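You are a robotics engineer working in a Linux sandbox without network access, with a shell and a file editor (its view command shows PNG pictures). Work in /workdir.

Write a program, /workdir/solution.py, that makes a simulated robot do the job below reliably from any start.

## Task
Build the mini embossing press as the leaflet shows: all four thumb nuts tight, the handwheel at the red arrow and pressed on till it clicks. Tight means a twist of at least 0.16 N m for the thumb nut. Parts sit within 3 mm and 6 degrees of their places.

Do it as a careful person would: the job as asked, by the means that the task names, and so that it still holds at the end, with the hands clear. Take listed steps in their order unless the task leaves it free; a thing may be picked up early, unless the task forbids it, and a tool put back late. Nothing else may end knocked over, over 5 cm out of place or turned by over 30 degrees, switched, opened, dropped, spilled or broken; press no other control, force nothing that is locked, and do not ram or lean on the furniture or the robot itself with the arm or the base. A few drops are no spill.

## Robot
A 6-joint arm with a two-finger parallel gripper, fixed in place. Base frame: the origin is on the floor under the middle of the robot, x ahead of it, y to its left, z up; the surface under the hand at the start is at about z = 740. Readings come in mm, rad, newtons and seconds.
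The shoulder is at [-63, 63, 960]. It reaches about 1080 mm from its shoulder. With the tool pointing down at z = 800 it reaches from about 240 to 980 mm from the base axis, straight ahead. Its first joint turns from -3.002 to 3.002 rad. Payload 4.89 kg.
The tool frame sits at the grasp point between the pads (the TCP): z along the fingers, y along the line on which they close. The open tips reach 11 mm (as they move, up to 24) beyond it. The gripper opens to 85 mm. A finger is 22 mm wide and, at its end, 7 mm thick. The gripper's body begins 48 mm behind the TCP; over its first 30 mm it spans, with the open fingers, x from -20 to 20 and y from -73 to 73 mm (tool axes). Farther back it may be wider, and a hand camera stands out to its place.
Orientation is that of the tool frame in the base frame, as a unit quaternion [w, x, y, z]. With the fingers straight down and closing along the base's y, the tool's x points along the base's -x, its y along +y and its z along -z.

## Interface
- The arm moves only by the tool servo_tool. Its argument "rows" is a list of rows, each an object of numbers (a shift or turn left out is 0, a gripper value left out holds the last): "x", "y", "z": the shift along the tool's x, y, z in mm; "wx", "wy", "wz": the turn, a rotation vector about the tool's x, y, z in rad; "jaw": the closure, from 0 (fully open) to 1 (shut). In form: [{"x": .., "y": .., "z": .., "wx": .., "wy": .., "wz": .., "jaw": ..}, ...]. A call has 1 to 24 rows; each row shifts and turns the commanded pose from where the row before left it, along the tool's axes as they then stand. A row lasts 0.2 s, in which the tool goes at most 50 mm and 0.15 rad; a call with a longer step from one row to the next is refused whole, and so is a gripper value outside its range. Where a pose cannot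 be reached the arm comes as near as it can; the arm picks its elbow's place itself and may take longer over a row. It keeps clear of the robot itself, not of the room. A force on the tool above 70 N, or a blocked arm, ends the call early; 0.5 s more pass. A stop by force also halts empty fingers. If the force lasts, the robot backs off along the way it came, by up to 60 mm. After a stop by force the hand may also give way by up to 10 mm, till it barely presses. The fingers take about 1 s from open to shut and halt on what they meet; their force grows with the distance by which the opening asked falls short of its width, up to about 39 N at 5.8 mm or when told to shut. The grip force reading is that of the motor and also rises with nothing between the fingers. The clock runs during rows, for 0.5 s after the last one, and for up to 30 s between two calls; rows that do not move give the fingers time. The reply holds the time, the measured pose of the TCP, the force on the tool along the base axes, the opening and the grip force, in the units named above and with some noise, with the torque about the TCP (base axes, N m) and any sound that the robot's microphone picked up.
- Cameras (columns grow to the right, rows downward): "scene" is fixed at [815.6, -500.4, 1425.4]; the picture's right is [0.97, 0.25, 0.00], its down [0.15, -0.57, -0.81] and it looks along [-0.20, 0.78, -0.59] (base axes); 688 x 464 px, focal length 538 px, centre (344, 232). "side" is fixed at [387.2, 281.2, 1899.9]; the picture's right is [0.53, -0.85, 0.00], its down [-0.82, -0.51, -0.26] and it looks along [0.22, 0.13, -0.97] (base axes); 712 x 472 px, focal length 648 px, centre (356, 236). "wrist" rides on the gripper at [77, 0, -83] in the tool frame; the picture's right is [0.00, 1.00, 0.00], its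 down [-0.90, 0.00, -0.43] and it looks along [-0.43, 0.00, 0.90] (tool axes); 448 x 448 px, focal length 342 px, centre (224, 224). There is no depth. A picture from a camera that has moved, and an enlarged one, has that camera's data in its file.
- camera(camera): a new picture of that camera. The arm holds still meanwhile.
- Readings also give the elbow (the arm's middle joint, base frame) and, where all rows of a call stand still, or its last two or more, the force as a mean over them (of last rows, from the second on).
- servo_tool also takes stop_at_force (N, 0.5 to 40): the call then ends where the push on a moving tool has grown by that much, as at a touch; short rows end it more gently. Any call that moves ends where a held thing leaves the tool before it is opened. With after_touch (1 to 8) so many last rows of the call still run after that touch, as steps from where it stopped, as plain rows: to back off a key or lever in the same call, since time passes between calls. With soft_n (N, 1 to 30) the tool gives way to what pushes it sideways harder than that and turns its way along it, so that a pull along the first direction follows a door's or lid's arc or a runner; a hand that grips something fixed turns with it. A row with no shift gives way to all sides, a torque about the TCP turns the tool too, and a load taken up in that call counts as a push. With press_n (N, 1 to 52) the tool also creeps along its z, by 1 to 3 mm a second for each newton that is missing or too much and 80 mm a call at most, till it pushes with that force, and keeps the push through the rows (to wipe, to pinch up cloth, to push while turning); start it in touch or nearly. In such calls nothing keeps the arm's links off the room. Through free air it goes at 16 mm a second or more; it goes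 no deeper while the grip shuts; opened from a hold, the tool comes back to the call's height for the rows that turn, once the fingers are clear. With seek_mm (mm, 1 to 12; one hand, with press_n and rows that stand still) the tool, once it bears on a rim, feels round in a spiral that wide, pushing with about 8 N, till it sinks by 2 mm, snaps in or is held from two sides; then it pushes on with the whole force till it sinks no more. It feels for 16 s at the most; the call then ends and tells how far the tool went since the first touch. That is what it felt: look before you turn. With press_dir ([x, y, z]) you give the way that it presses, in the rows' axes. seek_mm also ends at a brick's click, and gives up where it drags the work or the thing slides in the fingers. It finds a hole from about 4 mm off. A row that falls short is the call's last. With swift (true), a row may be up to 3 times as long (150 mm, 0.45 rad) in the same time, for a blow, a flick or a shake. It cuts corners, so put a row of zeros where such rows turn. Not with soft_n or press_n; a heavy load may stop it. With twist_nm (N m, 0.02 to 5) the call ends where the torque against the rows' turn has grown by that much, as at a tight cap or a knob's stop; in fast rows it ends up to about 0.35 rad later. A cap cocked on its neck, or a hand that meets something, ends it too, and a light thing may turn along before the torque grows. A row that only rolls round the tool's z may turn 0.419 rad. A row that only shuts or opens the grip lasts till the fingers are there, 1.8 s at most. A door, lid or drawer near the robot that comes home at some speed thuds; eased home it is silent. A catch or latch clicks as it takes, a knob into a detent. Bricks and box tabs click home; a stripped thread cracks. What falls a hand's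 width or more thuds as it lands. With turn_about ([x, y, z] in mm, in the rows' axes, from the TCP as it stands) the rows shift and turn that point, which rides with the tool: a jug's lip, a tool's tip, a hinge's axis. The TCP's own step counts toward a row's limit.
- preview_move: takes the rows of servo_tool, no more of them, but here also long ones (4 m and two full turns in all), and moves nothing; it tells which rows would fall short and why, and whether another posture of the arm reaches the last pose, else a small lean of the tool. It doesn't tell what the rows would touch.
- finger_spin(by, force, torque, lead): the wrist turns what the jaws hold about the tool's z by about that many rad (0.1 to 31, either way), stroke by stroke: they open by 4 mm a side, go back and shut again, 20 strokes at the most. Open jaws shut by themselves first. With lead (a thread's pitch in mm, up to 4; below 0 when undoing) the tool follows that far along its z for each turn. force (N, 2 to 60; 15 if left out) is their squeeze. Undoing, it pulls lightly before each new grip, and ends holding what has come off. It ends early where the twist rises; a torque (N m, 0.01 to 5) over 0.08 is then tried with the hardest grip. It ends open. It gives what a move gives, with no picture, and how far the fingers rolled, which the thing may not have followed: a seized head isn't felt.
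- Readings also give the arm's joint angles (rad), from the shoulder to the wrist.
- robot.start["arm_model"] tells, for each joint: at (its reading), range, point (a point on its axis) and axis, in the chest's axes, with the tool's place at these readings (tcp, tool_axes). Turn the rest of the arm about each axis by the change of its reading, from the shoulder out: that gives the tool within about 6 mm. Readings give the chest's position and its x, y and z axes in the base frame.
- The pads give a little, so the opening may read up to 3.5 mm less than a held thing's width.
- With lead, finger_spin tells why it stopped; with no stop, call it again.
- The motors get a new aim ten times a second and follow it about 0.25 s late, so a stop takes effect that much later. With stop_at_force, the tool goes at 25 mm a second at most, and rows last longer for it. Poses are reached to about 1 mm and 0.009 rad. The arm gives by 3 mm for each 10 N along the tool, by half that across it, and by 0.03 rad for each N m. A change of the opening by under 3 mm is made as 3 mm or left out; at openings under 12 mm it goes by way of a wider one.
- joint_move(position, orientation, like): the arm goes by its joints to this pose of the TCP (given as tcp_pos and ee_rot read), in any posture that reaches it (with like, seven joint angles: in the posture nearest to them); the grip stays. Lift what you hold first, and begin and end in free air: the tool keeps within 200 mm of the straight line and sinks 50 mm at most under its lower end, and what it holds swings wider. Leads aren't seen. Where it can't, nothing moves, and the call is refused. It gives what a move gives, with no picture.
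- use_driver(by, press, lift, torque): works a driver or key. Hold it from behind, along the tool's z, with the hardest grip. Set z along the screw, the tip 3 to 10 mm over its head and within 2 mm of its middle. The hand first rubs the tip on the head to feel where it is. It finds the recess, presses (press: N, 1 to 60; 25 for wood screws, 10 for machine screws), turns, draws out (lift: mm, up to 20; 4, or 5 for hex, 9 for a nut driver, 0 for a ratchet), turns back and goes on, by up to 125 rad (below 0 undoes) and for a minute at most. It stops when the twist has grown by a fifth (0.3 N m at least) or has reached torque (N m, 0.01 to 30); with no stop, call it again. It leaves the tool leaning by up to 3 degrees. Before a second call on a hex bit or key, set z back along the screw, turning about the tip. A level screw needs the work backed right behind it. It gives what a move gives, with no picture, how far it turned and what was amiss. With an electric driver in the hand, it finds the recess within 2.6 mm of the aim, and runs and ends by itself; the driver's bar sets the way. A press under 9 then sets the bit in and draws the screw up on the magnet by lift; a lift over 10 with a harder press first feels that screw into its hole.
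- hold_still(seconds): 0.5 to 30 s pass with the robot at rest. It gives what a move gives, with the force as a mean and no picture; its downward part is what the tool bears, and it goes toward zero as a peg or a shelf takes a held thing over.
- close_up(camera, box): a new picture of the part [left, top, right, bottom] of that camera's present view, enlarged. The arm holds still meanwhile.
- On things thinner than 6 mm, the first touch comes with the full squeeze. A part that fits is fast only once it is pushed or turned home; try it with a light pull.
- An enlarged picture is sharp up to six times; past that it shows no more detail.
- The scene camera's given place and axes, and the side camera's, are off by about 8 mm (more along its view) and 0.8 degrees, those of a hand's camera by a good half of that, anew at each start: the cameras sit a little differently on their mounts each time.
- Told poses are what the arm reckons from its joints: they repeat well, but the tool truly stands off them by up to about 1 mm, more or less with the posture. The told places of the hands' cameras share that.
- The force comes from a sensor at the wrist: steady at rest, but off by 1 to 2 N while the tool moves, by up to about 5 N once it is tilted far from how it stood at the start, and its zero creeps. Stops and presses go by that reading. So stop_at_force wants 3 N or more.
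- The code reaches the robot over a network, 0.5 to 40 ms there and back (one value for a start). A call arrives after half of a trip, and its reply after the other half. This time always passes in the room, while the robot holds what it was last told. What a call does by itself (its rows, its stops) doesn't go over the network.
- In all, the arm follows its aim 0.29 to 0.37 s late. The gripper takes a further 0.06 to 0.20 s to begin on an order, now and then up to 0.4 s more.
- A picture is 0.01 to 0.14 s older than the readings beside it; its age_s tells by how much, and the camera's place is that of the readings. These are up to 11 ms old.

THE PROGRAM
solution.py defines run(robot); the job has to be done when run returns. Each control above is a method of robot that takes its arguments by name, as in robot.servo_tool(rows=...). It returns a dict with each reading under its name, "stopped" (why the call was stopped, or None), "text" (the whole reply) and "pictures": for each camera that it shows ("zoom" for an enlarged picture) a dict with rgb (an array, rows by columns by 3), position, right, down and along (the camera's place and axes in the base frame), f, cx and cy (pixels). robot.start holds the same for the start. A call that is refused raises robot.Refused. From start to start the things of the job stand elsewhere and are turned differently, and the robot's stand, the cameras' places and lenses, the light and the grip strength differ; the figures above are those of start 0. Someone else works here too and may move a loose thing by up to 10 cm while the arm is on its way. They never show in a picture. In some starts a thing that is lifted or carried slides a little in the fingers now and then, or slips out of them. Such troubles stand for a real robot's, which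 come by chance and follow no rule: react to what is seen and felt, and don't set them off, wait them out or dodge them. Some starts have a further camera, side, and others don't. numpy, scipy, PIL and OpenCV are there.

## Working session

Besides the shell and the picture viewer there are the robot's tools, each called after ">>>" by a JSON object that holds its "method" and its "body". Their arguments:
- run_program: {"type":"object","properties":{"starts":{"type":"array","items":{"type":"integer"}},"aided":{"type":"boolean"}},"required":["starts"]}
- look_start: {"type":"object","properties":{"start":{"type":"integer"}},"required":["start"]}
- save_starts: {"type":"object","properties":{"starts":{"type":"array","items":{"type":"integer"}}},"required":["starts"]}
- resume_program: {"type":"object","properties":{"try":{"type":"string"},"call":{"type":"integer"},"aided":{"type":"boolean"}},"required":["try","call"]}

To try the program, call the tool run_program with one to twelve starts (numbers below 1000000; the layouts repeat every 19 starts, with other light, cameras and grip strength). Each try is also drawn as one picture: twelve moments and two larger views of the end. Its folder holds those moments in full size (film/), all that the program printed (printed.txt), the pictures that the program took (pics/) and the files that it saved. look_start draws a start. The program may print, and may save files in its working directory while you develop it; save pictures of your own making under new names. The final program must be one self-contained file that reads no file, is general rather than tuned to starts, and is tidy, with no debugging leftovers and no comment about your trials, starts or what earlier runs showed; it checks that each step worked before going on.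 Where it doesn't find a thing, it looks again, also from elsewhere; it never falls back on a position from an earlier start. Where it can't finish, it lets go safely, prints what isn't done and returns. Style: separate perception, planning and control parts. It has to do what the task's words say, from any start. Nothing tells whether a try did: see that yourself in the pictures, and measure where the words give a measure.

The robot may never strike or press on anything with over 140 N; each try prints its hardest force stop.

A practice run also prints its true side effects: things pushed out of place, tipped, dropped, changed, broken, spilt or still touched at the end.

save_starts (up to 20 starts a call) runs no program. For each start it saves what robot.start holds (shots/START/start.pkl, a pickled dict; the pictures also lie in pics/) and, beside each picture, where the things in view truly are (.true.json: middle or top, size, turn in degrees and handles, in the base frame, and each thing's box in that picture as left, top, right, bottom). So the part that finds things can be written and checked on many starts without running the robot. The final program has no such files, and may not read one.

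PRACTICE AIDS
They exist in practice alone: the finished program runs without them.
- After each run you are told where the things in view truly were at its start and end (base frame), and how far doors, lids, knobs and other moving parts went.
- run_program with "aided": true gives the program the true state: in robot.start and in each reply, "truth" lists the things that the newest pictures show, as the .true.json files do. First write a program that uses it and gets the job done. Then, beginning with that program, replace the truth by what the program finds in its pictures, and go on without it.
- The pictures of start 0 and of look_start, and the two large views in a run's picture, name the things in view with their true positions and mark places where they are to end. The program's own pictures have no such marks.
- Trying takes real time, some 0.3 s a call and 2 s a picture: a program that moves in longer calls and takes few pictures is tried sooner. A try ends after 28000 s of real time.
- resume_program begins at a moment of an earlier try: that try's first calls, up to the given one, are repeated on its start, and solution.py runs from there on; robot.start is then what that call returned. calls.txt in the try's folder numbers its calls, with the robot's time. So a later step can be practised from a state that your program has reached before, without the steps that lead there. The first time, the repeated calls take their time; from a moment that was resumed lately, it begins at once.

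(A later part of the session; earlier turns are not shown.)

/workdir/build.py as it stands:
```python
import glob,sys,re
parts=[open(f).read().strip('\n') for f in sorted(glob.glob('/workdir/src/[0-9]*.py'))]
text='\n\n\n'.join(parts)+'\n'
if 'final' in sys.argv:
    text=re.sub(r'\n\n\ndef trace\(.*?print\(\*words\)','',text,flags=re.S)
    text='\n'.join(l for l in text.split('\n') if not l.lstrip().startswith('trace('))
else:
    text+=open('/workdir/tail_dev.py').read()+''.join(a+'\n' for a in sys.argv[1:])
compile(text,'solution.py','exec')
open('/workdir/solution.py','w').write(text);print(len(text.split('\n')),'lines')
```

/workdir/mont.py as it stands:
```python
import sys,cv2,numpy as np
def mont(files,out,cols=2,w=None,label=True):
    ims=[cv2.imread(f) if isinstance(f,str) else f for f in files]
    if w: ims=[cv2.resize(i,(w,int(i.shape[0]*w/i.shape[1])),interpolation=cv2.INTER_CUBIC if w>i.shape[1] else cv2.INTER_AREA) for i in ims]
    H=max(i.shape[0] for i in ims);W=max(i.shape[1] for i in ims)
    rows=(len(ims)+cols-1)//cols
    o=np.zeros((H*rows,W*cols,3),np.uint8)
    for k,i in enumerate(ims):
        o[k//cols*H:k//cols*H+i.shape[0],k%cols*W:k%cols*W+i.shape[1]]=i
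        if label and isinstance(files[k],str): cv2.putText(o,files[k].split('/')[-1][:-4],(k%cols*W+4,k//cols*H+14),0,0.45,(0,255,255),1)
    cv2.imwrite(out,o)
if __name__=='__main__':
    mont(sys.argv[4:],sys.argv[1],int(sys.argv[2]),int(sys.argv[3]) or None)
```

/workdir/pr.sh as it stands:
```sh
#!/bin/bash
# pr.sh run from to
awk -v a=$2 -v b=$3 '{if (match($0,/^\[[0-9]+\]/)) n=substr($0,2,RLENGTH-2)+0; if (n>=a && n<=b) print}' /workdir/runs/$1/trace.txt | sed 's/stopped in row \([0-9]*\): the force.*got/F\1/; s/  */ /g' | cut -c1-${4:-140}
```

```bash
cd /workdir && cp -r src old/src_rake && cp old/src_037/*.py src/ && python build.py && df -h . | tail -1 && du -sh runs && cat sm.sh
```

```text
2720 lines
/dev/vda        252G   15G   67G  18% /
13G	runs
#!/bin/bash
# sm.sh run : the unusual lines of a trace
for d in /workdir/runs/$1*; do echo "== $(basename $d)"; awk '
{n=""; if (match($0,/^\[[0-9]+\]/)) n=substr($0,2,RLENGTH-2)}
/ tilt .* (fit|put) /{last=$0; if ($0 ~ / put /) print; next}
/SNAP|== |width|F[0-9]|changed by as much|it sank and bears|twist at the wrist|calibrated|found 16/{next}
/recheck|hold \[|base [0-9]|  table/ && !/sits/{s=$NF+0; if (s<0.6) print; next}
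/sits/{for(i=1;i<=NF;i++) if ($i=="base") s=$(i-1)+0; if (s<0.6) print; next}
/slide short/{if (prev ~ /slide short/ && $4+0>2.5) print; prev=$0; next}
/spin/{next}
/left the tool/{print last; sub(/stopped in /,""); sub(/: the held thing.*measured one/," SLIP"); print; next}
{print}
{prev=""}' $d/trace.txt | sed 's/  */ /g' | cut -c1-130 | uniq | head -${2:-40}; done
```

>>> {"method": "run_program", "body": {"starts": [157,158,159,160,161,162,163,164,165,166,167,168]}}

```text
start 157: the program ran to its end; ended at 1742 s after 617 calls; force stops 0; side effects: none; picture: runs/039_start157/film.png
truly, at the start (base frame, mm): press base middle [561.0, 458.0, 801.0], turned 12.0 degrees; foot bearing middle [395.0, 599.0, 765.0], turned -140.0 degrees; foot bearing middle [477.0, 626.0, 765.0], turned -63.0 degrees; double bearing middle [264.0, 503.0, 765.0], turned -67.0 degrees; double bearing middle [417.0, 732.0, 749.0], turned -123.0 degrees; bearing cap middle [167.0, 525.0, 749.0], turned -144.0 degrees; bearing cap middle [344.0, 672.0, 757.0], turned -45.0 degrees; long drive roller middle [617.0, 110.0, 763.0], turned 46.0 degrees; short idle roller middle [645.0, 162.0, 763.0], turned 46.0 degrees; feed table middle [749.0, 322.0, 779.0], turned 48.0 degrees; feed table middle [911.0, 332.0, 771.0], turned -141.0 degrees; handle plate middle [667.0, 243.0, 776.0], turned -44.0 degrees; thumb nut middle [187.0, 597.0, 755.0], turned -135.0 degrees; thumb nut middle [202.0, 648.0, 755.0], turned 165.0 degrees; thumb nut middle [277.0, 687.0, 755.0], turned -135.0 degrees; thumb nut middle [327.0, 764.0, 755.0], turned 19.0 degrees
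truly, at the end (base frame, mm): press base middle [560.0, 458.0, 801.0], turned -118.0 degrees; foot bearing middle [591.0, 518.0, 773.0], turned -118.0 degrees; foot bearing middle [530.0, 400.0, 773.0], turned -119.0 degrees; double bearing middle [530.0, 400.0, 807.0], turned -118.0 degrees; double bearing middle [591.0, 518.0, 807.0], turned -118.0 degrees; bearing cap middle [529.0, 400.0, 833.0], turned 63.0 degrees; bearing cap middle [590.0, 517.0, 833.0], turned -117.0 degrees; long drive roller middle [554.0, 447.0, 789.0], turned 152.0 degrees; short idle roller middle [560.0, 459.0, 823.0], turned 152.0 degrees; feed table middle [520.0, 479.0, 787.0], turned 63.0 degrees; feed table middle [600.0, 438.0, 787.0], turned 62.0 degrees; handle plate middle [561.0, 459.0, 860.0], turned -118.0 degrees; thumb nut middle [615.0, 505.0, 856.0], turned -137.0 degrees; thumb nut middle [554.0, 387.0, 856.0], turned 5.0 degrees; thumb nut middle [567.0, 529.0, 856.0], turned -108.0 degrees; thumb nut middle [506.0, 412.0, 856.0], turned -138.0 degrees
The press is built.
real s 1822 cpu 137 calls 617 pictures 181

start 158: the program ran to its end; ended at 1726 s after 634 calls; force stops 0; side effects: none; picture: runs/039_start158/film.png
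truly, at the start (base frame, mm): press base middle [714.0, 414.0, 801.0], turned -52.0 degrees; foot bearing middle [475.0, 399.0, 765.0], turned -94.0 degrees; foot bearing middle [568.0, 503.0, 765.0], turned 21.0 degrees; double bearing middle [416.0, 483.0, 765.0], turned 21.0 degrees; double bearing middle [522.0, 629.0, 762.0], turned -40.0 degrees; bearing cap middle [381.0, 313.0, 749.0], turned -63.0 degrees; bearing cap middle [497.0, 697.0, 749.0], turned 150.0 degrees; long drive roller middle [716.0, 39.0, 763.0], turned 41.0 degrees; short idle roller middle [749.0, 88.0, 763.0], turned 41.0 degrees; feed table middle [849.0, 253.0, 779.0], turned -49.0 degrees; feed table middle [1051.0, 193.0, 771.0], turned -157.0 degrees; handle plate middle [779.0, 166.0, 776.0], turned -49.0 degrees; thumb nut middle [288.0, 469.0, 755.0], turned -23.0 degrees; thumb nut middle [338.0, 536.0, 755.0], turned -135.0 degrees; thumb nut middle [383.0, 581.0, 755.0], turned -135.0 degrees; thumb nut middle [429.0, 626.0, 755.0], turned -135.0 degrees
truly, at the end (base frame, mm): press base middle [716.0, 414.0, 801.0], turned -130.0 degrees; foot bearing middle [759.0, 465.0, 773.0], turned -130.0 degrees; foot bearing middle [674.0, 363.0, 773.0], turned 51.0 degrees; double bearing middle [758.0, 465.0, 807.0], turned 50.0 degrees; double bearing middle [673.0, 363.0, 807.0], turned -130.0 degrees; bearing cap middle [758.0, 465.0, 833.0], turned 50.0 degrees; bearing cap middle [674.0, 363.0, 833.0], turned 50.0 degrees; long drive roller middle [708.0, 403.0, 789.0], turned 140.0 degrees; short idle roller middle [716.0, 415.0, 823.0], turned 140.0 degrees; feed table middle [681.0, 443.0, 787.0], turned -130.0 degrees; feed table middle [750.0, 385.0, 787.0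], turned -130.0 degrees; handle plate middle [716.0, 414.0, 860.0], turned -130.0 degrees; thumb nut middle [694.0, 346.0, 856.0], turned 15.0 degrees; thumb nut middle [779.0, 447.0, 856.0], turned -150.0 degrees; thumb nut middle [653.0, 381.0, 856.0], turned -78.0 degrees; thumb nut middle [737.0, 482.0, 856.0], turned -100.0 degrees
Setback: the part slipped out of the fingers.
The press is built.
real s 1922 cpu 150 calls 634 pictures 189

start 159: the program ran to its end; ended at 1718 s after 632 calls; force stops 0; side effects: none; picture: runs/039_start159/film.png
truly, at the start (base frame, mm): press base middle [759.0, 468.0, 801.0], turned 46.0 degrees; foot bearing middle [462.0, 436.0, 765.0], turned 31.0 degrees; foot bearing middle [623.0, 632.0, 757.0], turned -154.0 degrees; double bearing middle [466.0, 527.0, 765.0], turned 54.0 degrees; double bearing middle [518.0, 602.0, 765.0], turned 135.0 degrees; bearing cap middle [370.0, 403.0, 755.0], turned -36.0 degrees; bearing cap middle [571.0, 567.0, 757.0], turned -22.0 degrees; long drive roller middle [744.0, 82.0, 763.0], turned 47.0 degrees; short idle roller middle [771.0, 134.0, 763.0], turned 47.0 degrees; feed table middle [853.0, 310.0, 779.0], turned -43.0 degrees; feed table middle [995.0, 271.0, 775.0], turned 87.0 degrees; handle plate middle [792.0, 216.0, 776.0], turned -43.0 degrees; thumb nut middle [293.0, 561.0, 755.0], turned -135.0 degrees; thumb nut middle [338.0, 607.0, 755.0], turned -135.0 degrees; thumb nut middle [383.0, 652.0, 755.0], turned -135.0 degrees; thumb nut middle [495.0, 748.0, 747.0], turned 108.0 degrees
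truly, at the end (base frame, mm): press base middle [725.0, 458.0, 801.0], turned -144.0 degrees; foot bearing middle [780.0, 497.0, 773.0], turned 36.0 degrees; foot bearing middle [672.0, 419.0, 773.0], turned -144.0 degrees; double bearing middle [672.0, 419.0, 807.0], turned 36.0 degrees; double bearing middle [780.0, 497.0, 807.0], turned 36.0 degrees; bearing cap middle [779.0, 497.0, 833.0], turned -144.0 degrees; bearing cap middle [672.0, 420.0, 833.0], turned -144.0 degrees; long drive roller middle [715.0, 450.0, 789.0], turned 126.0 degrees; short idle roller middle [726.0, 459.0, 823.0], turned 126.0 degrees; feed table middle [699.0, 495.0, 787.0], turned -144.0 degrees; feed table middle [752.0, 422.0, 787.0], turned 36.0 degrees; handle plate middle [725.0, 458.0, 860.0], turned -144.0 degrees; thumb nut middle [763.0, 519.0, 856.0], turned 61.0 degrees; thumb nut middle [656.0, 442.0, 856.0], turned 61.0 degrees; thumb nut middle [795.0, 475.0, 856.0], turned -92.0 degrees; thumb nut middle [688.0, 398.0, 856.0], turned 179.0 degrees
Setback: the part slipped out of the fingers.
The press is built.
real s 1870 cpu 148 calls 632 pictures 189

start 160: the program ran to its end; ended at 1801 s after 667 calls; force stops 0; side effects: none; picture: runs/039_start160/film.png
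truly, at the start (base frame, mm): press base middle [661.0, 443.0, 801.0], turned -16.0 degrees; foot bearing middle [375.0, 425.0, 765.0], turned 159.0 degrees; foot bearing middle [503.0, 613.0, 765.0], turned 133.0 degrees; double bearing middle [405.0, 507.0, 765.0], turned 23.0 degrees; double bearing middle [611.0, 625.0, 761.0], turned 160.0 degrees; bearing cap middle [317.0, 469.0, 756.0], turned 81.0 degrees; bearing cap middle [483.0, 739.0, 753.0], turned 80.0 degrees; long drive roller middle [723.0, 69.0, 763.0], turned 44.0 degrees; short idle roller middle [753.0, 119.0, 763.0], turned 44.0 degrees; feed table middle [862.0, 281.0, 779.0], turned -143.0 degrees; feed table middle [1024.0, 300.0, 771.0], turned 115.0 degrees; handle plate middle [779.0, 199.0, 776.0], turned -46.0 degrees; thumb nut middle [248.0, 544.0, 755.0], turned -103.0 degrees; thumb nut middle [338.0, 607.0, 755.0], turned -135.0 degrees; thumb nut middle [382.0, 627.0, 755.0], turned -144.0 degrees; thumb nut middle [434.0, 653.0, 755.0], turned -163.0 degrees
truly, at the end (base frame, mm): press base middle [661.0, 444.0, 801.0], turned -126.0 degrees; foot bearing middle [700.0, 498.0, 773.0], turned 54.0 degrees; foot bearing middle [622.0, 391.0, 773.0], turned 54.0 degrees; double bearing middle [700.0, 498.0, 807.0], turned 54.0 degrees; double bearing middle [622.0, 391.0, 807.0], turned -126.0 degrees; bearing cap middle [700.0, 497.0, 833.0], turned 54.0 degrees; bearing cap middle [622.0, 391.0, 833.0], turned 54.0 degrees; long drive roller middle [653.0, 434.0, 789.0], turned 144.0 degrees; short idle roller middle [661.0, 444.0, 823.0], turned 144.0 degrees; feed table middle [624.0, 470.0, 787.0], turned -126.0 degrees; feed table middle [697.0, 418.0, 787.0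], turned 54.0 degrees; handle plate middle [660.0, 444.0, 860.0], turned -126.0 degrees; thumb nut middle [644.0, 375.0, 856.0], turned -93.0 degrees; thumb nut middle [721.0, 482.0, 856.0], turned -101.0 degrees; thumb nut middle [600.0, 406.0, 856.0], turned -26.0 degrees; thumb nut middle [678.0, 513.0, 856.0], turned 57.0 degrees
Setback: the part slipped out of the fingers.
Setback: no short idle roller is in sight.
Setback: the part slipped out of the fingers.
The press is built.
real s 1894 cpu 183 calls 667 pictures 204

start 161: the program ran to its end; ended at 1745 s after 610 calls; force stops 0; side effects: none; picture: runs/039_start161/film.png
truly, at the start (base frame, mm): press base middle [762.0, 565.0, 801.0], turned -40.0 degrees; foot bearing middle [433.0, 534.0, 765.0], turned -34.0 degrees; foot bearing middle [642.0, 736.0, 757.0], turned 55.0 degrees; double bearing middle [431.0, 604.0, 765.0], turned -45.0 degrees; double bearing middle [556.0, 864.0, 757.0], turned 8.0 degrees; bearing cap middle [401.0, 653.0, 757.0], turned 98.0 degrees; bearing cap middle [485.0, 743.0, 757.0], turned -45.0 degrees; long drive roller middle [750.0, 190.0, 763.0], turned 45.0 degrees; short idle roller middle [780.0, 241.0, 763.0], turned 45.0 degrees; feed table middle [869.0, 413.0, 779.0], turned -45.0 degrees; feed table middle [1033.0, 320.0, 777.0], turned -157.0 degrees; handle plate middle [805.0, 321.0, 776.0], turned -45.0 degrees; thumb nut middle [273.0, 642.0, 749.0], turned -174.0 degrees; thumb nut middle [373.0, 713.0, 755.0], turned -135.0 degrees; thumb nut middle [420.0, 745.0, 755.0], turned 163.0 degrees; thumb nut middle [464.0, 803.0, 755.0], turned -135.0 degrees
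truly, at the end (base frame, mm): press base middle [678.0, 528.0, 801.0], turned -130.0 degrees; foot bearing middle [721.0, 579.0, 773.0], turned 50.0 degrees; foot bearing middle [635.0, 478.0, 773.0], turned -131.0 degrees; double bearing middle [635.0, 477.0, 807.0], turned -130.0 degrees; double bearing middle [721.0, 579.0, 807.0], turned -130.0 degrees; bearing cap middle [635.0, 477.0, 833.0], turned -130.0 degrees; bearing cap middle [720.0, 579.0, 833.0], turned 50.0 degrees; long drive roller middle [669.0, 518.0, 789.0], turned 140.0 degrees; short idle roller middle [678.0, 528.0, 823.0], turned 140.0 degrees; feed table middle [643.0, 558.0, 787.0], turned -130.0 degrees; feed table middle [712.0, 499.0, 787.0], turned 49.0 degrees; handle plate middle [677.0, 528.0, 860.0], turned -130.0 degrees; thumb nut middle [655.0, 460.0, 856.0], turned 22.0 degrees; thumb nut middle [741.0, 561.0, 856.0], turned -60.0 degrees; thumb nut middle [700.0, 596.0, 856.0], turned 22.0 degrees; thumb nut middle [614.0, 495.0, 856.0], turned 88.0 degrees
Setback: the foot bearing is not where it was.
The press is built.
real s 1813 cpu 146 calls 610 pictures 178

start 162: the program ran to its end; ended at 1711 s after 603 calls; force stops 0; side effects: none; picture: runs/039_start162/film.png
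truly, at the start (base frame, mm): press base middle [631.0, 413.0, 801.0], turned -130.0 degrees; foot bearing middle [339.0, 363.0, 763.0], turned 83.0 degrees; foot bearing middle [527.0, 524.0, 765.0], turned 50.0 degrees; double bearing middle [357.0, 518.0, 765.0], turned -13.0 degrees; double bearing middle [476.0, 676.0, 762.0], turned -59.0 degrees; bearing cap middle [394.0, 425.0, 757.0], turned 101.0 degrees; bearing cap middle [534.0, 632.0, 749.0], turned -179.0 degrees; long drive roller middle [667.0, 54.0, 763.0], turned 41.0 degrees; short idle roller middle [700.0, 103.0, 763.0], turned 41.0 degrees; feed table middle [799.0, 269.0, 779.0], turned -49.0 degrees; feed table middle [944.0, 310.0, 771.0], turned -51.0 degrees; handle plate middle [729.0, 181.0, 776.0], turned -49.0 degrees; thumb nut middle [199.0, 508.0, 751.0], turned -44.0 degrees; thumb nut middle [292.0, 579.0, 755.0], turned -134.0 degrees; thumb nut middle [329.0, 609.0, 755.0], turned -47.0 degrees; thumb nut middle [386.0, 647.0, 755.0], turned 26.0 degrees
truly, at the end (base frame, mm): press base middle [631.0, 413.0, 801.0], turned -130.0 degrees; foot bearing middle [674.0, 463.0, 773.0], turned 50.0 degrees; foot bearing middle [589.0, 362.0, 773.0], turned 50.0 degrees; double bearing middle [674.0, 463.0, 807.0], turned -131.0 degrees; double bearing middle [589.0, 362.0, 807.0], turned -130.0 degrees; bearing cap middle [589.0, 361.0, 833.0], turned 51.0 degrees; bearing cap middle [674.0, 463.0, 833.0], turned -130.0 degrees; long drive roller middle [622.0, 402.0, 789.0], turned 140.0 degrees; short idle roller middle [631.0, 412.0, 823.0], turned 140.0 degrees; feed table middle [597.0, 442.0, 787.0], turned -130.0 degrees; feed table middle [666.0, 384.0, 787.0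], turned -130.0 degrees; handle plate middle [631.0, 412.0, 860.0], turned -130.0 degrees; thumb nut middle [609.0, 345.0, 856.0], turned 151.0 degrees; thumb nut middle [694.0, 446.0, 856.0], turned -68.0 degrees; thumb nut middle [568.0, 379.0, 856.0], turned -37.0 degrees; thumb nut middle [653.0, 480.0, 856.0], turned 80.0 degrees
Setback: the part slipped out of the fingers.
Setback: the fingers met something on the way to the thumb nut.
The press is built.
real s 1872 cpu 182 calls 603 pictures 186

start 163: the program ran to its end; ended at 1755 s after 646 calls; force stops 0; side effects: none; picture: runs/039_start163/film.png
truly, at the start (base frame, mm): press base middle [764.0, 471.0, 801.0], turned -130.0 degrees; foot bearing middle [420.0, 439.0, 765.0], turned 7.0 degrees; foot bearing middle [596.0, 611.0, 765.0], turned -132.0 degrees; double bearing middle [425.0, 529.0, 765.0], turned -44.0 degrees; double bearing middle [549.0, 736.0, 762.0], turned 111.0 degrees; bearing cap middle [508.0, 632.0, 757.0], turned -144.0 degrees; bearing cap middle [654.0, 695.0, 749.0], turned 57.0 degrees; long drive roller middle [774.0, 116.0, 763.0], turned 45.0 degrees; short idle roller middle [803.0, 167.0, 763.0], turned 45.0 degrees; feed table middle [891.0, 339.0, 779.0], turned -45.0 degrees; feed table middle [1011.0, 246.0, 779.0], turned 120.0 degrees; handle plate middle [827.0, 247.0, 776.0], turned -45.0 degrees; thumb nut middle [320.0, 631.0, 755.0], turned 44.0 degrees; thumb nut middle [389.0, 634.0, 755.0], turned 137.0 degrees; thumb nut middle [410.0, 683.0, 755.0], turned -134.0 degrees; thumb nut middle [527.0, 792.0, 747.0], turned -55.0 degrees
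truly, at the end (base frame, mm): press base middle [728.0, 459.0, 801.0], turned -131.0 degrees; foot bearing middle [772.0, 510.0, 773.0], turned 50.0 degrees; foot bearing middle [686.0, 409.0, 773.0], turned -131.0 degrees; double bearing middle [685.0, 409.0, 807.0], turned -131.0 degrees; double bearing middle [772.0, 510.0, 807.0], turned 49.0 degrees; bearing cap middle [685.0, 409.0, 833.0], turned -131.0 degrees; bearing cap middle [771.0, 509.0, 833.0], turned 49.0 degrees; long drive roller middle [720.0, 449.0, 789.0], turned 139.0 degrees; short idle roller middle [728.0, 460.0, 823.0], turned 140.0 degrees; feed table middle [694.0, 488.0, 787.0], turned -130.0 degrees; feed table middle [763.0, 430.0, 787.0], turned 49.0 degrees; handle plate middle [728.0, 459.0, 860.0], turned -131.0 degrees; thumb nut middle [706.0, 392.0, 856.0], turned 81.0 degrees; thumb nut middle [751.0, 527.0, 856.0], turned -121.0 degrees; thumb nut middle [665.0, 427.0, 856.0], turned -72.0 degrees; thumb nut middle [792.0, 492.0, 856.0], turned 117.0 degrees
Setback: the part slipped out of the fingers.
Setback: the part slipped out of the fingers.
The press is built.
real s 2075 cpu 159 calls 646 pictures 193

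start 164: the program ran to its end; ended at 1655 s after 615 calls; force stops 0; side effects: none; picture: runs/039_start164/film.png
truly, at the start (base frame, mm): press base middle [607.0, 500.0, 801.0], turned 71.0 degrees; foot bearing middle [270.0, 450.0, 765.0], turned -120.0 degrees; foot bearing middle [426.0, 586.0, 765.0], turned -45.0 degrees; double bearing middle [216.0, 514.0, 765.0], turned -2.0 degrees; double bearing middle [515.0, 663.0, 757.0], turned -18.0 degrees; bearing cap middle [348.0, 510.0, 757.0], turned -48.0 degrees; bearing cap middle [375.0, 776.0, 754.0], turned -84.0 degrees; long drive roller middle [624.0, 124.0, 763.0], turned 45.0 degrees; short idle roller middle [654.0, 175.0, 763.0], turned 45.0 degrees; feed table middle [731.0, 369.0, 779.0], turned -101.0 degrees; feed table middle [901.0, 309.0, 771.0], turned -31.0 degrees; handle plate middle [678.0, 255.0, 776.0], turned -45.0 degrees; thumb nut middle [184.0, 597.0, 755.0], turned -135.0 degrees; thumb nut middle [226.0, 622.0, 755.0], turned 83.0 degrees; thumb nut middle [293.0, 696.0, 755.0], turned 56.0 degrees; thumb nut middle [321.0, 732.0, 755.0], turned -135.0 degrees
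truly, at the end (base frame, mm): press base middle [608.0, 500.0, 801.0], turned -160.0 degrees; foot bearing middle [670.0, 524.0, 773.0], turned 20.0 degrees; foot bearing middle [547.0, 476.0, 773.0], turned 21.0 degrees; double bearing middle [546.0, 476.0, 807.0], turned 21.0 degrees; double bearing middle [670.0, 523.0, 807.0], turned 20.0 degrees; bearing cap middle [670.0, 523.0, 833.0], turned -159.0 degrees; bearing cap middle [547.0, 476.0, 833.0], turned -160.0 degrees; long drive roller middle [595.0, 495.0, 789.0], turned 111.0 degrees; short idle roller middle [609.0, 500.0, 823.0], turned -69.0 degrees; feed table middle [592.0, 542.0, 787.0], turned -160.0 degrees; feed table middle [624.0, 458.0, 787.0], turned 20.0 degrees; handle plate middle [608.0, 500.0, 860.0], turned 21.0 degrees; thumb nut middle [679.0, 497.0, 856.0], turned 0.0 degrees; thumb nut middle [555.0, 452.0, 856.0], turned 132.0 degrees; thumb nut middle [660.0, 548.0, 856.0], turned 102.0 degrees; thumb nut middle [536.0, 502.0, 856.0], turned -121.0 degrees
Setback: the feed table is not where it was.
The press is built.
real s 1850 cpu 147 calls 615 pictures 180

start 165: the program ran to its end; ended at 1737 s after 623 calls; force stops 0; side effects: none; picture: runs/039_start165/film.png
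truly, at the start (base frame, mm): press base middle [746.0, 488.0, 801.0], turned 163.0 degrees; foot bearing middle [455.0, 509.0, 765.0], turned -150.0 degrees; foot bearing middle [567.0, 620.0, 765.0], turned -108.0 degrees; double bearing middle [409.0, 430.0, 762.0], turned -98.0 degrees; double bearing middle [659.0, 689.0, 757.0], turned 160.0 degrees; bearing cap middle [389.0, 576.0, 757.0], turned -45.0 degrees; bearing cap middle [509.0, 680.0, 757.0], turned 117.0 degrees; long drive roller middle [774.0, 116.0, 763.0], turned 45.0 degrees; short idle roller middle [803.0, 167.0, 763.0], turned 45.0 degrees; feed table middle [891.0, 340.0, 779.0], turned -45.0 degrees; feed table middle [1067.0, 343.0, 771.0], turned -65.0 degrees; handle plate middle [827.0, 248.0, 776.0], turned -45.0 degrees; thumb nut middle [354.0, 596.0, 755.0], turned -21.0 degrees; thumb nut middle [373.0, 668.0, 755.0], turned 131.0 degrees; thumb nut middle [399.0, 731.0, 752.0], turned -127.0 degrees; thumb nut middle [464.0, 733.0, 755.0], turned -135.0 degrees
truly, at the end (base frame, mm): press base middle [723.0, 465.0, 801.0], turned -157.0 degrees; foot bearing middle [784.0, 491.0, 773.0], turned 23.0 degrees; foot bearing middle [663.0, 439.0, 773.0], turned 23.0 degrees; double bearing middle [784.0, 492.0, 807.0], turned 23.0 degrees; double bearing middle [663.0, 439.0, 807.0], turned 23.0 degrees; bearing cap middle [784.0, 491.0, 833.0], turned -157.0 degrees; bearing cap middle [662.0, 439.0, 833.0], turned 22.0 degrees; long drive roller middle [710.0, 460.0, 789.0], turned 113.0 degrees; short idle roller middle [723.0, 465.0, 823.0], turned 113.0 degrees; feed table middle [705.0, 506.0, 787.0], turned -157.0 degrees; feed table middle [740.0, 424.0, 787.0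], turned -157.0 degrees; handle plate middle [723.0, 465.0, 860.0], turned -156.0 degrees; thumb nut middle [773.0, 516.0, 856.0], turned -154.0 degrees; thumb nut middle [672.0, 415.0, 856.0], turned 29.0 degrees; thumb nut middle [794.0, 466.0, 856.0], turned 33.0 degrees; thumb nut middle [651.0, 464.0, 856.0], turned 145.0 degrees
Setback: the thumb nut is not where it was.
The press is built.
real s 1927 cpu 145 calls 623 pictures 183

start 166: the program ran to its end; ended at 1826 s after 659 calls; force stops 0; side effects: none; picture: runs/039_start166/film.png
truly, at the start (base frame, mm): press base middle [613.0, 419.0, 801.0], turned -14.0 degrees; foot bearing middle [383.0, 521.0, 765.0], turned 133.0 degrees; foot bearing middle [429.0, 516.0, 765.0], turned -45.0 degrees; double bearing middle [145.0, 469.0, 749.0], turned 36.0 degrees; double bearing middle [390.0, 728.0, 757.0], turned 57.0 degrees; bearing cap middle [337.0, 400.0, 757.0], turned 115.0 degrees; bearing cap middle [450.0, 638.0, 749.0], turned 65.0 degrees; long drive roller middle [632.0, 45.0, 763.0], turned 45.0 degrees; short idle roller middle [662.0, 96.0, 763.0], turned 45.0 degrees; feed table middle [750.0, 269.0, 779.0], turned -45.0 degrees; feed table middle [984.0, 299.0, 771.0], turned -64.0 degrees; handle plate middle [686.0, 177.0, 776.0], turned -45.0 degrees; thumb nut middle [199.0, 523.0, 755.0], turned 90.0 degrees; thumb nut middle [232.0, 571.0, 755.0], turned -135.0 degrees; thumb nut middle [296.0, 600.0, 755.0], turned 91.0 degrees; thumb nut middle [322.0, 662.0, 755.0], turned -135.0 degrees
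truly, at the end (base frame, mm): press base middle [613.0, 420.0, 801.0], turned -124.0 degrees; foot bearing middle [651.0, 475.0, 773.0], turned 56.0 degrees; foot bearing middle [576.0, 365.0, 773.0], turned 56.0 degrees; double bearing middle [651.0, 475.0, 807.0], turned 56.0 degrees; double bearing middle [577.0, 365.0, 807.0], turned -124.0 degrees; bearing cap middle [650.0, 475.0, 833.0], turned -124.0 degrees; bearing cap middle [576.0, 365.0, 833.0], turned 56.0 degrees; long drive roller middle [606.0, 409.0, 789.0], turned 146.0 degrees; short idle roller middle [614.0, 420.0, 823.0], turned -34.0 degrees; feed table middle [576.0, 445.0, 787.0], turned -124.0 degrees; feed table middle [651.0, 394.0, 787.0], turned -124.0 degrees; handle plate middle [614.0, 420.0, 860.0], turned -124.0 degrees; thumb nut middle [598.0, 350.0, 856.0], turned -3.0 degrees; thumb nut middle [673.0, 459.0, 856.0], turned 34.0 degrees; thumb nut middle [628.0, 489.0, 856.0], turned -95.0 degrees; thumb nut middle [554.0, 380.0, 856.0], turned 56.0 degrees
Setback: the foot bearing is not where it was.
The press is built.
real s 2008 cpu 158 calls 659 pictures 196

start 167: the program ran to its end; ended at 1888 s after 719 calls; force stops 0; side effects: none; picture: runs/039_start167/film.png
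truly, at the start (base frame, mm): press base middle [688.0, 473.0, 801.0], turned -42.0 degrees; foot bearing middle [401.0, 491.0, 765.0], turned -10.0 degrees; foot bearing middle [569.0, 554.0, 765.0], turned 12.0 degrees; double bearing middle [436.0, 561.0, 765.0], turned 48.0 degrees; double bearing middle [474.0, 629.0, 765.0], turned 154.0 degrees; bearing cap middle [321.0, 457.0, 755.0], turned -167.0 degrees; bearing cap middle [471.0, 750.0, 749.0], turned 45.0 degrees; long drive roller middle [736.0, 65.0, 763.0], turned 49.0 degrees; short idle roller middle [762.0, 118.0, 763.0], turned 49.0 degrees; feed table middle [794.0, 333.0, 779.0], turned -46.0 degrees; feed table middle [980.0, 249.0, 776.0], turned 58.0 degrees; handle plate middle [774.0, 222.0, 776.0], turned -45.0 degrees; thumb nut middle [274.0, 560.0, 755.0], turned 177.0 degrees; thumb nut middle [338.0, 607.0, 755.0], turned -135.0 degrees; thumb nut middle [383.0, 652.0, 755.0], turned -135.0 degrees; thumb nut middle [429.0, 697.0, 755.0], turned -135.0 degrees
truly, at the end (base frame, mm): press base middle [688.0, 473.0, 801.0], turned -123.0 degrees; foot bearing middle [724.0, 529.0, 773.0], turned -123.0 degrees; foot bearing middle [652.0, 417.0, 773.0], turned -123.0 degrees; double bearing middle [653.0, 417.0, 807.0], turned 57.0 degrees; double bearing middle [724.0, 529.0, 807.0], turned 57.0 degrees; bearing cap middle [724.0, 529.0, 833.0], turned -123.0 degrees; bearing cap middle [652.0, 417.0, 833.0], turned -123.0 degrees; long drive roller middle [681.0, 461.0, 789.0], turned 147.0 degrees; short idle roller middle [688.0, 473.0, 823.0], turned 147.0 degrees; feed table middle [726.0, 448.0, 787.0], turned -123.0 degrees; feed table middle [650.0, 497.0, 787.0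], turned -123.0 degrees; handle plate middle [688.0, 473.0, 860.0], turned -123.0 degrees; thumb nut middle [675.0, 403.0, 856.0], turned -113.0 degrees; thumb nut middle [746.0, 514.0, 856.0], turned -100.0 degrees; thumb nut middle [630.0, 432.0, 856.0], turned -54.0 degrees; thumb nut middle [701.0, 543.0, 856.0], turned -71.0 degrees
Setback: the part slipped out of the fingers.
Setback: the part slipped out of the fingers.
The press is built.
real s 1986 cpu 191 calls 719 pictures 214

start 168: the program ran to its end; ended at 1556 s after 550 calls; force stops 0; side effects: none; picture: runs/039_start168/film.png
truly, at the start (base frame, mm): press base middle [671.0, 423.0, 801.0], turned -125.0 degrees; foot bearing middle [433.0, 455.0, 765.0], turned -153.0 degrees; foot bearing middle [525.0, 531.0, 765.0], turned 59.0 degrees; double bearing middle [331.0, 440.0, 765.0], turned 92.0 degrees; double bearing middle [593.0, 614.0, 757.0], turned -24.0 degrees; bearing cap middle [387.0, 360.0, 757.0], turned -1.0 degrees; bearing cap middle [494.0, 638.0, 755.0], turned 175.0 degrees; long drive roller middle [683.0, 48.0, 763.0], turned 44.0 degrees; short idle roller middle [714.0, 99.0, 763.0], turned 44.0 degrees; feed table middle [772.0, 306.0, 779.0], turned -114.0 degrees; feed table middle [949.0, 165.0, 779.0], turned -114.0 degrees; handle plate middle [739.0, 179.0, 776.0], turned -46.0 degrees; thumb nut middle [249.0, 451.0, 752.0], turned 144.0 degrees; thumb nut middle [303.0, 571.0, 755.0], turned -135.0 degrees; thumb nut middle [355.0, 658.0, 755.0], turned 148.0 degrees; thumb nut middle [411.0, 675.0, 755.0], turned 150.0 degrees
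truly, at the end (base frame, mm): press base middle [671.0, 423.0, 801.0], turned -125.0 degrees; foot bearing middle [709.0, 478.0, 773.0], turned -125.0 degrees; foot bearing middle [634.0, 370.0, 773.0], turned 55.0 degrees; double bearing middle [633.0, 369.0, 807.0], turned 55.0 degrees; double bearing middle [709.0, 478.0, 807.0], turned -125.0 degrees; bearing cap middle [633.0, 369.0, 833.0], turned 55.0 degrees; bearing cap middle [709.0, 478.0, 833.0], turned -125.0 degrees; long drive roller middle [663.0, 412.0, 789.0], turned 145.0 degrees; short idle roller middle [671.0, 423.0, 823.0], turned 145.0 degrees; feed table middle [634.0, 449.0, 787.0], turned -125.0 degrees; feed table middle [708.0, 397.0, 787.0], turned -125.0 degrees; handle plate middle [671.0, 423.0, 860.0], turned -125.0 degrees; thumb nut middle [655.0, 354.0, 856.0], turned 155.0 degrees; thumb nut middle [731.0, 462.0, 856.0], turned -125.0 degrees; thumb nut middle [611.0, 385.0, 856.0], turned -124.0 degrees; thumb nut middle [687.0, 493.0, 856.0], turned 148.0 degrees
The press is built.
real s 1740 cpu 128 calls 550 pictures 163
```

```bash
cd /workdir && ./sm.sh 039 14 && cat > ends.py <<'E'
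import sys,glob,cv2,numpy as np
from mont import mont
ims=[]
for d in sorted(glob.glob(f'/workdir/runs/{sys.argv[1]}*')):
    im=cv2.imread(d+'/film.png')
    if im is None: continue
    im=cv2.resize(im[600:,:],None,fx=0.5,fy=0.5,interpolation=cv2.INTER_AREA)
    cv2.putText(im,d[-8:],(4,16),0,0.6,(0,255,255),2);ims.append(im)
while len(ims)%2: ims.append(ims[0]*0)
cv2.imwrite('v/a.png',np.vstack([np.hstack(ims[i:i+2]) for i in range(0,len(ims),2)]))
E
ls runs/039_start168 runs/039_start168/film; ls runs/039_start168/pics | tail -4
```

```text
== 039_start157
[48] found 17 missing []
[52] moving the base by [ 0. 0. 0. 0. -0. -130.]
[249] double bearing [418. 732. 748.] [1. 0.01 0. ] tilt 1 w 75.7 85 cost 13.8 put [312. 556. 756.]
[272] double bearing [311. 556. 756.] [ 1. 0. -0.01] tilt 44 w 75.7 85 cost 20.2 put [312. 556. 764.]
[374] bearing cap [167. 526. 748.] [ 1. 0.01 -0. ] tilt 45 w 75.7 85 cost 20.3 put [284. 584. 756.]
[436] relocate 25 [-0.8 6.8 -0. -0. -0. -1.2] 0.48
[436] relocate 31 [-1.3 7.1 -0. -0. -0. -0.9] 0.49
[436] base 31 [-1.31 7.14 -0. -0. -0. -0.87] 0.49
[603] slide short 12.2 force [ 4.6 -0.1 -3.4] off [ -5.9 -10.7 -0.2 0. -0.2 -0.1]
[604] heard: snap
The press is built.
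== 039_start158
[50] moving the base by [ 0. 0. 0. -0. -0. -70.]

[58] stop: row 20 SLIP [715.2 416.2 782.9] [-5. 1.9 9.3] 5.2
Setback: the part slipped out of the fingers.
[61] sought; missing []
[66] moving the base by [ 0. 0. 0. -0. -0. -20.]
[135] slide short 92.4 force [ 0.3 -0.3 1.3] off [-0.5 -0.1 92.4 0. 0.3 -0.3]
[205] feed table [1052. 195. 769.] [0.01 0. 1. ] tilt 30 w 51.9 70 cost 13.6 put [564. 248. 739.]
[271] slide short 58.8 force [0.2 0.4 0.9] off [ 0.1 0.1 58.8 0.1 -0.1 0. ]
[302] slide short 58.8 force [ 0.8 -0.6 0.5] off [-0.1 0.3 58.8 0.2 -0.2 0.1]
[345] bearing cap [380. 313. 747.] [ 1. 0.01 -0. ] tilt 1 w 75.7 85 cost 12.8 put [536. 304. 748.]
[365] bearing cap [535. 303. 747.] [1. 0.01 0. ] tilt 45 w 75.7 85 cost 20.3 put [536. 304. 748.]
[408] slide short 23.5 force [0.5 0.9 0.9] off [ 0.7 0.2 23.5 0.2 -0.3 0.3]
[622] heard: snap
== 039_start159
[48] moving the base by [-24. -12. 0. 0. -0. 170.]
[71] moving the base by [-12. 0. 0. 0. 0. 0.]
[141] slide short 92.4 force [0.5 0.5 1.2] off [ 0.3 -0.5 92.4 -0.1 -0.2 -0.1]
[178] slide short 13.4 force [ 0.4 0.5 -1.9] off [ 0.3 0.5 13.4 0. 0.1 -0.4]
[211] relocate 797 [-0.4 0.2 0.3 0. 0. 0. ] 0.6
[211] base 794 [-0.32 0.15 0.26 -0. 0.02 0.04] 0.59
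[223] feed table [994. 270. 774.] [-0.11 0.09 0.99] tilt 21 w 6 24 cost 17.6 put [592. 304. 738.]
[261] relocate 676 [-0.1 0.1 0.1 -0. 0. 0. ] 0.6
[289] slide short 58.5 force [0.7 0.7 1.3] off [-0.5 -0. 58.5 0.2 -0.1 -0.2]
[458] relocate 679 [-0.5 0.1 0.1 0. 0. -0. ] 0.61
[521] relocate 733 [-0.1 -0.3 0.2 -0. 0. -0.3] 0.55
[521] relocate 733 [-0.2 -0.3 0.2 -0. 0. -0.3] 0.55
[521] base 733 [ 0.01 -0.11 0.16 -0.02 -0. -0.19] 0.55
[524] relocate 708 [-0.3 -0.2 0.2 -0. 0. -0.2] 0.55
== 039_start160
[50] moving the base by [ 0. 0. 0. -0. -0. -110.]
[187] feed table [1024. 300. 769.] [0. 0. 1.] tilt 25 w 6 24 cost 17.9 put [592. 276. 739.]
[248] heard: thud
[237] double bearing [611. 625. 760.] [0.05 0.1 0.99] tilt 6 w 17.75 36 cost 1.3 fit [66. 0. 67.]
[248] stop: row 4 SLIP [622.4 580.5 954.5] [-0.5 0.3 -0.7] 0.0
Setback: the part slipped out of the fingers.
[255] sought; missing []
[261] relocate 1214 [ 2.2 -2. -1.3 -4. -4.9 -1.8] 0.48
[261] table long 3 [ 2.2 -1.9 -1. -0.2 0.1 -1.8] -0.6 0.47
[265] double bearing [647. 588. 747.] [1. 0. 0.] tilt 45 w 75.7 85 cost 20.3 put [508. 584. 764.]
Setback: no short idle roller is in sight.
[360] sought; missing []
[413] slide short 23.6 force [0.1 0.2 0.7] off [-0.1 0. 23.6 0.1 0.2 0.2]
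[514] thumb nut [382. 627. 754.] [0.02 0.01 1. ] tilt 1 w 26.2 44 cost 0.9 fit [ 66. -27. 116.]
== 039_start161
[43] moving the base by [-84. -36. 0. -0. -0. -90.]
[72] recheck [-1.6 -4.7 -3.5 2.7 -0.4 -4. ] 0.18
Setback: the foot bearing is not where it was.
[79] sought; missing []
[84] foot bearing [679. 693. 756.] [0. 0. 1.] tilt 15 w 75.7 85 cost 13.5 put [536. 668. 764.]
[221] feed table [1033. 320. 776.] [-0.18 -0.07 0.98] tilt 35 w 51.9 70 cost 16.0 put [256. 780. 739.]
[269] slide short 5.5 force [-0.5 -0.4 1.6] off [ 0.1 -0.5 11.5 -0.1 0.2 0.3]
[382] slide short 36.3 force [ 0.3 -0.1 1.2] off [-0.8 -0.4 36.3 0.5 0.1 0.5]
[433] relocate 22 [ 1.7 1.9 0. -0. 0. 0.1] 0.59
[433] relocate 31 [ 5.9 2.1 -0. 0. 0. -3.1] 0.25
[433] base 22 [ 1.73 1.89 0.02 -0. 0. 0.08] 0.59
[598] heard: snap
The press is built.
== 039_start162
[81] foot bearing [340. 362. 761.] [ 0.16 -0.12 0.98] tilt 11 w 17.75 36 cost 2.0 fit [-66. 0. 33.]
[98] stop: row 9 SLIP [673. 464.4 911.8] [0.1 0.1 0.2] 0.0
Setback: the part slipped out of the fingers.
[134] astray foot bearing [(array([675., 463., 772.]), array([0.01, 0. , 1. ]), np.False_)]
[134] sought; missing []
[138] astray foot bearing [(array([674., 463., 771.]), array([0., 0., 1.]), np.False_)]
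[206] feed table [944. 309. 769.] [ 0. -0. 1.] tilt 30 w 51.9 70 cost 13.5 put [536. 248. 739.]
[359] slide short 22.2 force [ 0.7 0. -1.1] off [ 0.7 0.6 22.2 -0.2 -0.1 -0.1]
[389] slide short 23.1 force [1.5 0. 0.7] off [-0. 0.6 23.1 0.6 -0.4 0.5]
Setback: the fingers met something on the way to the thumb nut.
[534] sought; missing []
[591] heard: snap
The press is built.
== 039_start163
[46] found 17 missing []
[50] moving the base by [-36. -12. 0. 0. 0. 0.]
[120] slide short 9.2 force [-0.6 0.5 -0.4] off [ 0.3 -0.4 9.2 0.3 0.2 0.1]
[189] feed table [1010. 246. 776.] [0. 0. 1.] tilt 15 w 6 24 cost 16.4 put [620. 304. 738.]
[240] double bearing [425. 528. 763.] [0. 0. 1.] tilt 0 w 17.75 36 cost 1.3 fit [66. 0. 67.]
[248] stop: row 4 SLIP [423.6 527.6 830.4] [ 0.3 -0.5 0.5] 0.0
Setback: the part slipped out of the fingers.
[255] sought; missing []
[261] relocate 1170 [ 0.2 0.4 -0.6 0.3 0.7 -0. ] 0.6
[363] heard: thud
[351] bearing cap [654. 694. 747.] [ 0. -0.01 1. ] tilt 1 w 75.7 85 cost 3.2 fit [-66. 0. 93.]
[364] stop: row 1 SLIP [693.9 613.1 921.5] [ 0. -0.3 0.8] 28.3
Setback: the part slipped out of the fingers.
[371] sought; missing []
== 039_start164
[52] found 17 missing []
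[56] moving the base by [ 0. 0. 0. 0. -0. 130.]
[200] recheck [ 0.3 0.1 -0.6 -0.2 -0.2 -0.3] 0.03
Setback: the feed table is not where it was.
[208] sought; missing []
[212] feed table [939. 354. 770.] [-0. 0.02 1. ] tilt 15 w 51.9 70 cost 12.6 put [844. -4. 739.]
[283] slide short 58.4 force [ 0. -0.2 0.9] off [-0. -0.4 58.4 0.2 0.1 0.1]
[286] slide short 12.4 force [ 0.6 -0.1 0.7] off [ 0.1 0. 12.4 0.1 -0.1 0. ]
[372] slide short 23.7 force [ 0.4 -0.4 0.8] off [-0.1 -0. 23.7 0.2 -0.2 0.1]
[430] slide short 5.2 force [1.2 0.9 1.4] off [ 0.3 0.1 5.2 -0.2 0.1 0.3]
[510] recheck [-0.2 0.2 0.1 -0.3 -0.9 -0.8] 0.51
[525] relocate 650 [-0.2 0.1 0.1 0. -0. 0.1] 0.59
[525] base 650 [-0.06 0.1 0.07 0. -0.02 0.02] 0.59
[542] astray thumb nut [(array([185., 597., 755.]), array([ 0.02, -0.01, 1. ]), np.True_)]
== 039_start165
[50] moving the base by [-24. -24. 0. -0. -0. 40.]
[189] feed table [1067. 344. 770.] [ 0. -0. 1.] tilt 35 w 6 24 cost 20.2 put [620. 304. 739.]
[255] slide short 58.2 force [ 0. -0.3 0.2] off [-0.3 0.8 58.2 -0. -0.3 0.4]
[343] slide short 23.4 force [ 1.4 0.4 -1. ] off [-0. 0.1 23.4 -0.2 0.1 -0.1]
[373] slide short 23.3 force [0.6 0.1 0.4] off [ 0.2 -0.5 23.3 -0.2 -0. -0.2]
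[403] slide short 6.0 force [0.3 0. 1.3] off [ 0.2 0.1 6. -0.2 0.2 -0.2]
[451] recheck [-0. 0.3 -0. -0.9 -0.4 0.5] 0.03
Setback: the thumb nut is not where it was.
[459] sought; missing []
[531] thumb nut [399. 731. 752.] [ 0.95 0.32 -0.02] tilt 46 w 26.2 44 cost 18.5 put [452. 668. 755.]
[544] relocate 119 [ 4.7 10.2 -5.6 -11.3 5.5 -0.8] 0.63
[604] relocate 111 [-5.4 2.9 -0.2 -0. -0. -0. ] 0.32
[604] relocate 119 [-8.6 2.3 -0.2 0. -0. 1.3] 0.4
[604] base 83 [ 0.03 0.03 0.39 -0. 0.01 0.02] 0.57
== 039_start166
[54] moving the base by [ 0. 0. 0. 0. 0. -110.]
[109] recheck [ 0.1 -0.1 0. 0.2 0.2 -0.3] 0.04
Setback: the foot bearing is not where it was.
[117] sought; missing []
[210] feed table [984. 299. 770.] [ 0. -0. 1.] tilt 15 w 6 24 cost 16.4 put [816. 388. 739.]
[276] slide short 58.8 force [-1. -0.9 0. ] off [ 0.1 0.2 58.8 0.5 -0.1 0.1]
[287] double bearing [145. 469. 748.] [ 1. 0. -0.] tilt 45 w 75.7 85 cost 20.3 put [312. 500. 764.]
[326] slide short 58.9 force [-1. -0.8 0.4] off [ 0.1 0. 58.9 0.1 -0.2 -0.3]
[388] slide short 22.7 force [ 0.5 0.8 -2. ] off [ 0.2 0.7 22.7 -0.2 -0.1 0.1]
[398] bearing cap [450. 638. 748.] [ 1. -0.01 0. ] tilt 1 w 75.7 85 cost 13.8 put [340. 500. 756.]
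[418] bearing cap [340. 500. 756.] [1. 0. 0.] tilt 45 w 75.7 85 cost 20.3 put [340. 500. 756.]
[647] heard: snap
The press is built.
== 039_start167
[50] moving the base by [ 0. 0. 0. -0. -0. -80.]
[190] feed table [980. 248. 775.] [-0.16 0.03 0.99] tilt 21 w 51.9 70 cost 12.8 put [592. 276. 739.]
[214] feed table [592. 275. 770.] [ 0.01 -0. 1. ] tilt 0 w 51.9 70 cost 1.7 fit [ 0. -45. 16.]
[222] stop: row 5 SLIP [591.6 275.2 841.7] [-0.3 -0.6 -0.4] 41.2
Setback: the part slipped out of the fingers.
[229] sought; missing []
[239] feed table [581. 232. 762.] [-0. 0.95 0.32] tilt 46 w 6 24 cost 20.3 put [592. 276. 739.]
[380] bearing cap [471. 749. 748.] [ 1. -0.01 0.01] tilt 1 w 75.7 85 cost 12.8 put [480. 584. 756.]
[390] stop: row 8 SLIP [480.3 583.7 795.5] [ 0.2 -1.1 -0.8] 58.0
Setback: the part slipped out of the fingers.
[397] sought; missing []
[403] relocate 328 [-1.9 1.5 -6.1 -2.2 3.5 1.4] 0.58
[403] table long 3 [-1.4 1.7 -5.1 -2.7 1.7 1.3] 0.9 0.57
[407] bearing cap [475. 610. 756.] [ 1. -0. -0.02] tilt 1 w 75.7 85 cost 12.8 put [284. 724. 748.]
== 039_start168
[304] slide short 35.8 force [ 0.6 0.6 -0.1] off [ 0.5 -0.6 35.8 0.1 -0.2 -0.1]
[467] thumb nut [249. 451. 751.] [ 1. 0.08 -0. ] tilt 46 w 26.2 44 cost 19.8 put [312. 500. 754.]
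[538] heard: snap
The press is built.
runs/039_start168:
calls.txt
film
film.png
log.pkl
pics
printed.txt
solution.py
trace.txt

runs/039_start168/film:
00_0s.png
01_41s.png
02_97s.png
03_149s.png
04_214s.png
05_313s.png
06_394s.png
07_545s.png
08_829s.png
09_1140s.png
10_1269s.png
11_1556s.png
600_wrist.json
600_wrist.png
602_wrist.json
602_wrist.png
```

```bash
cd /workdir && python ends.py 039 && ./pr.sh 039_start160 325 365 170
```

```text
[328] hold [-0.01 -0.02 0.12 -0.12 -0.04 -0.08] 0.89
[328] base 851 [ 0.05 0.31 -0.18 0.02 -0.01 -0.03] 0.75
[331] hold [-0.01 0. 0.02 -0.02 -0.01 0. ] 0.9
[331] base 724 [ 0.15 -0.14 0.11 0.04 -0.02 0.02] 0.76
[333] slide short -0.1 force [-0.1 0.2 2.8] off [ 0.6 -0.4 -0.1 -0. 0.2 -0.1]
[337] sits [-0.5 0.4 0.1 -0.4 0.2 0.2] 0.82 base [-0. -0.1 0. -0.1]
[337] == double bearing done at 610.5
[337] SNAP
Setback: no short idle roller is in sight.
[360] sought; missing []
[360] SNAP
[364] short idle roller [753. 119. 762.] [0. 0. 1.] tilt 12 w 30 42 cost 1.5 fit [ 0. 0. 84.]
```

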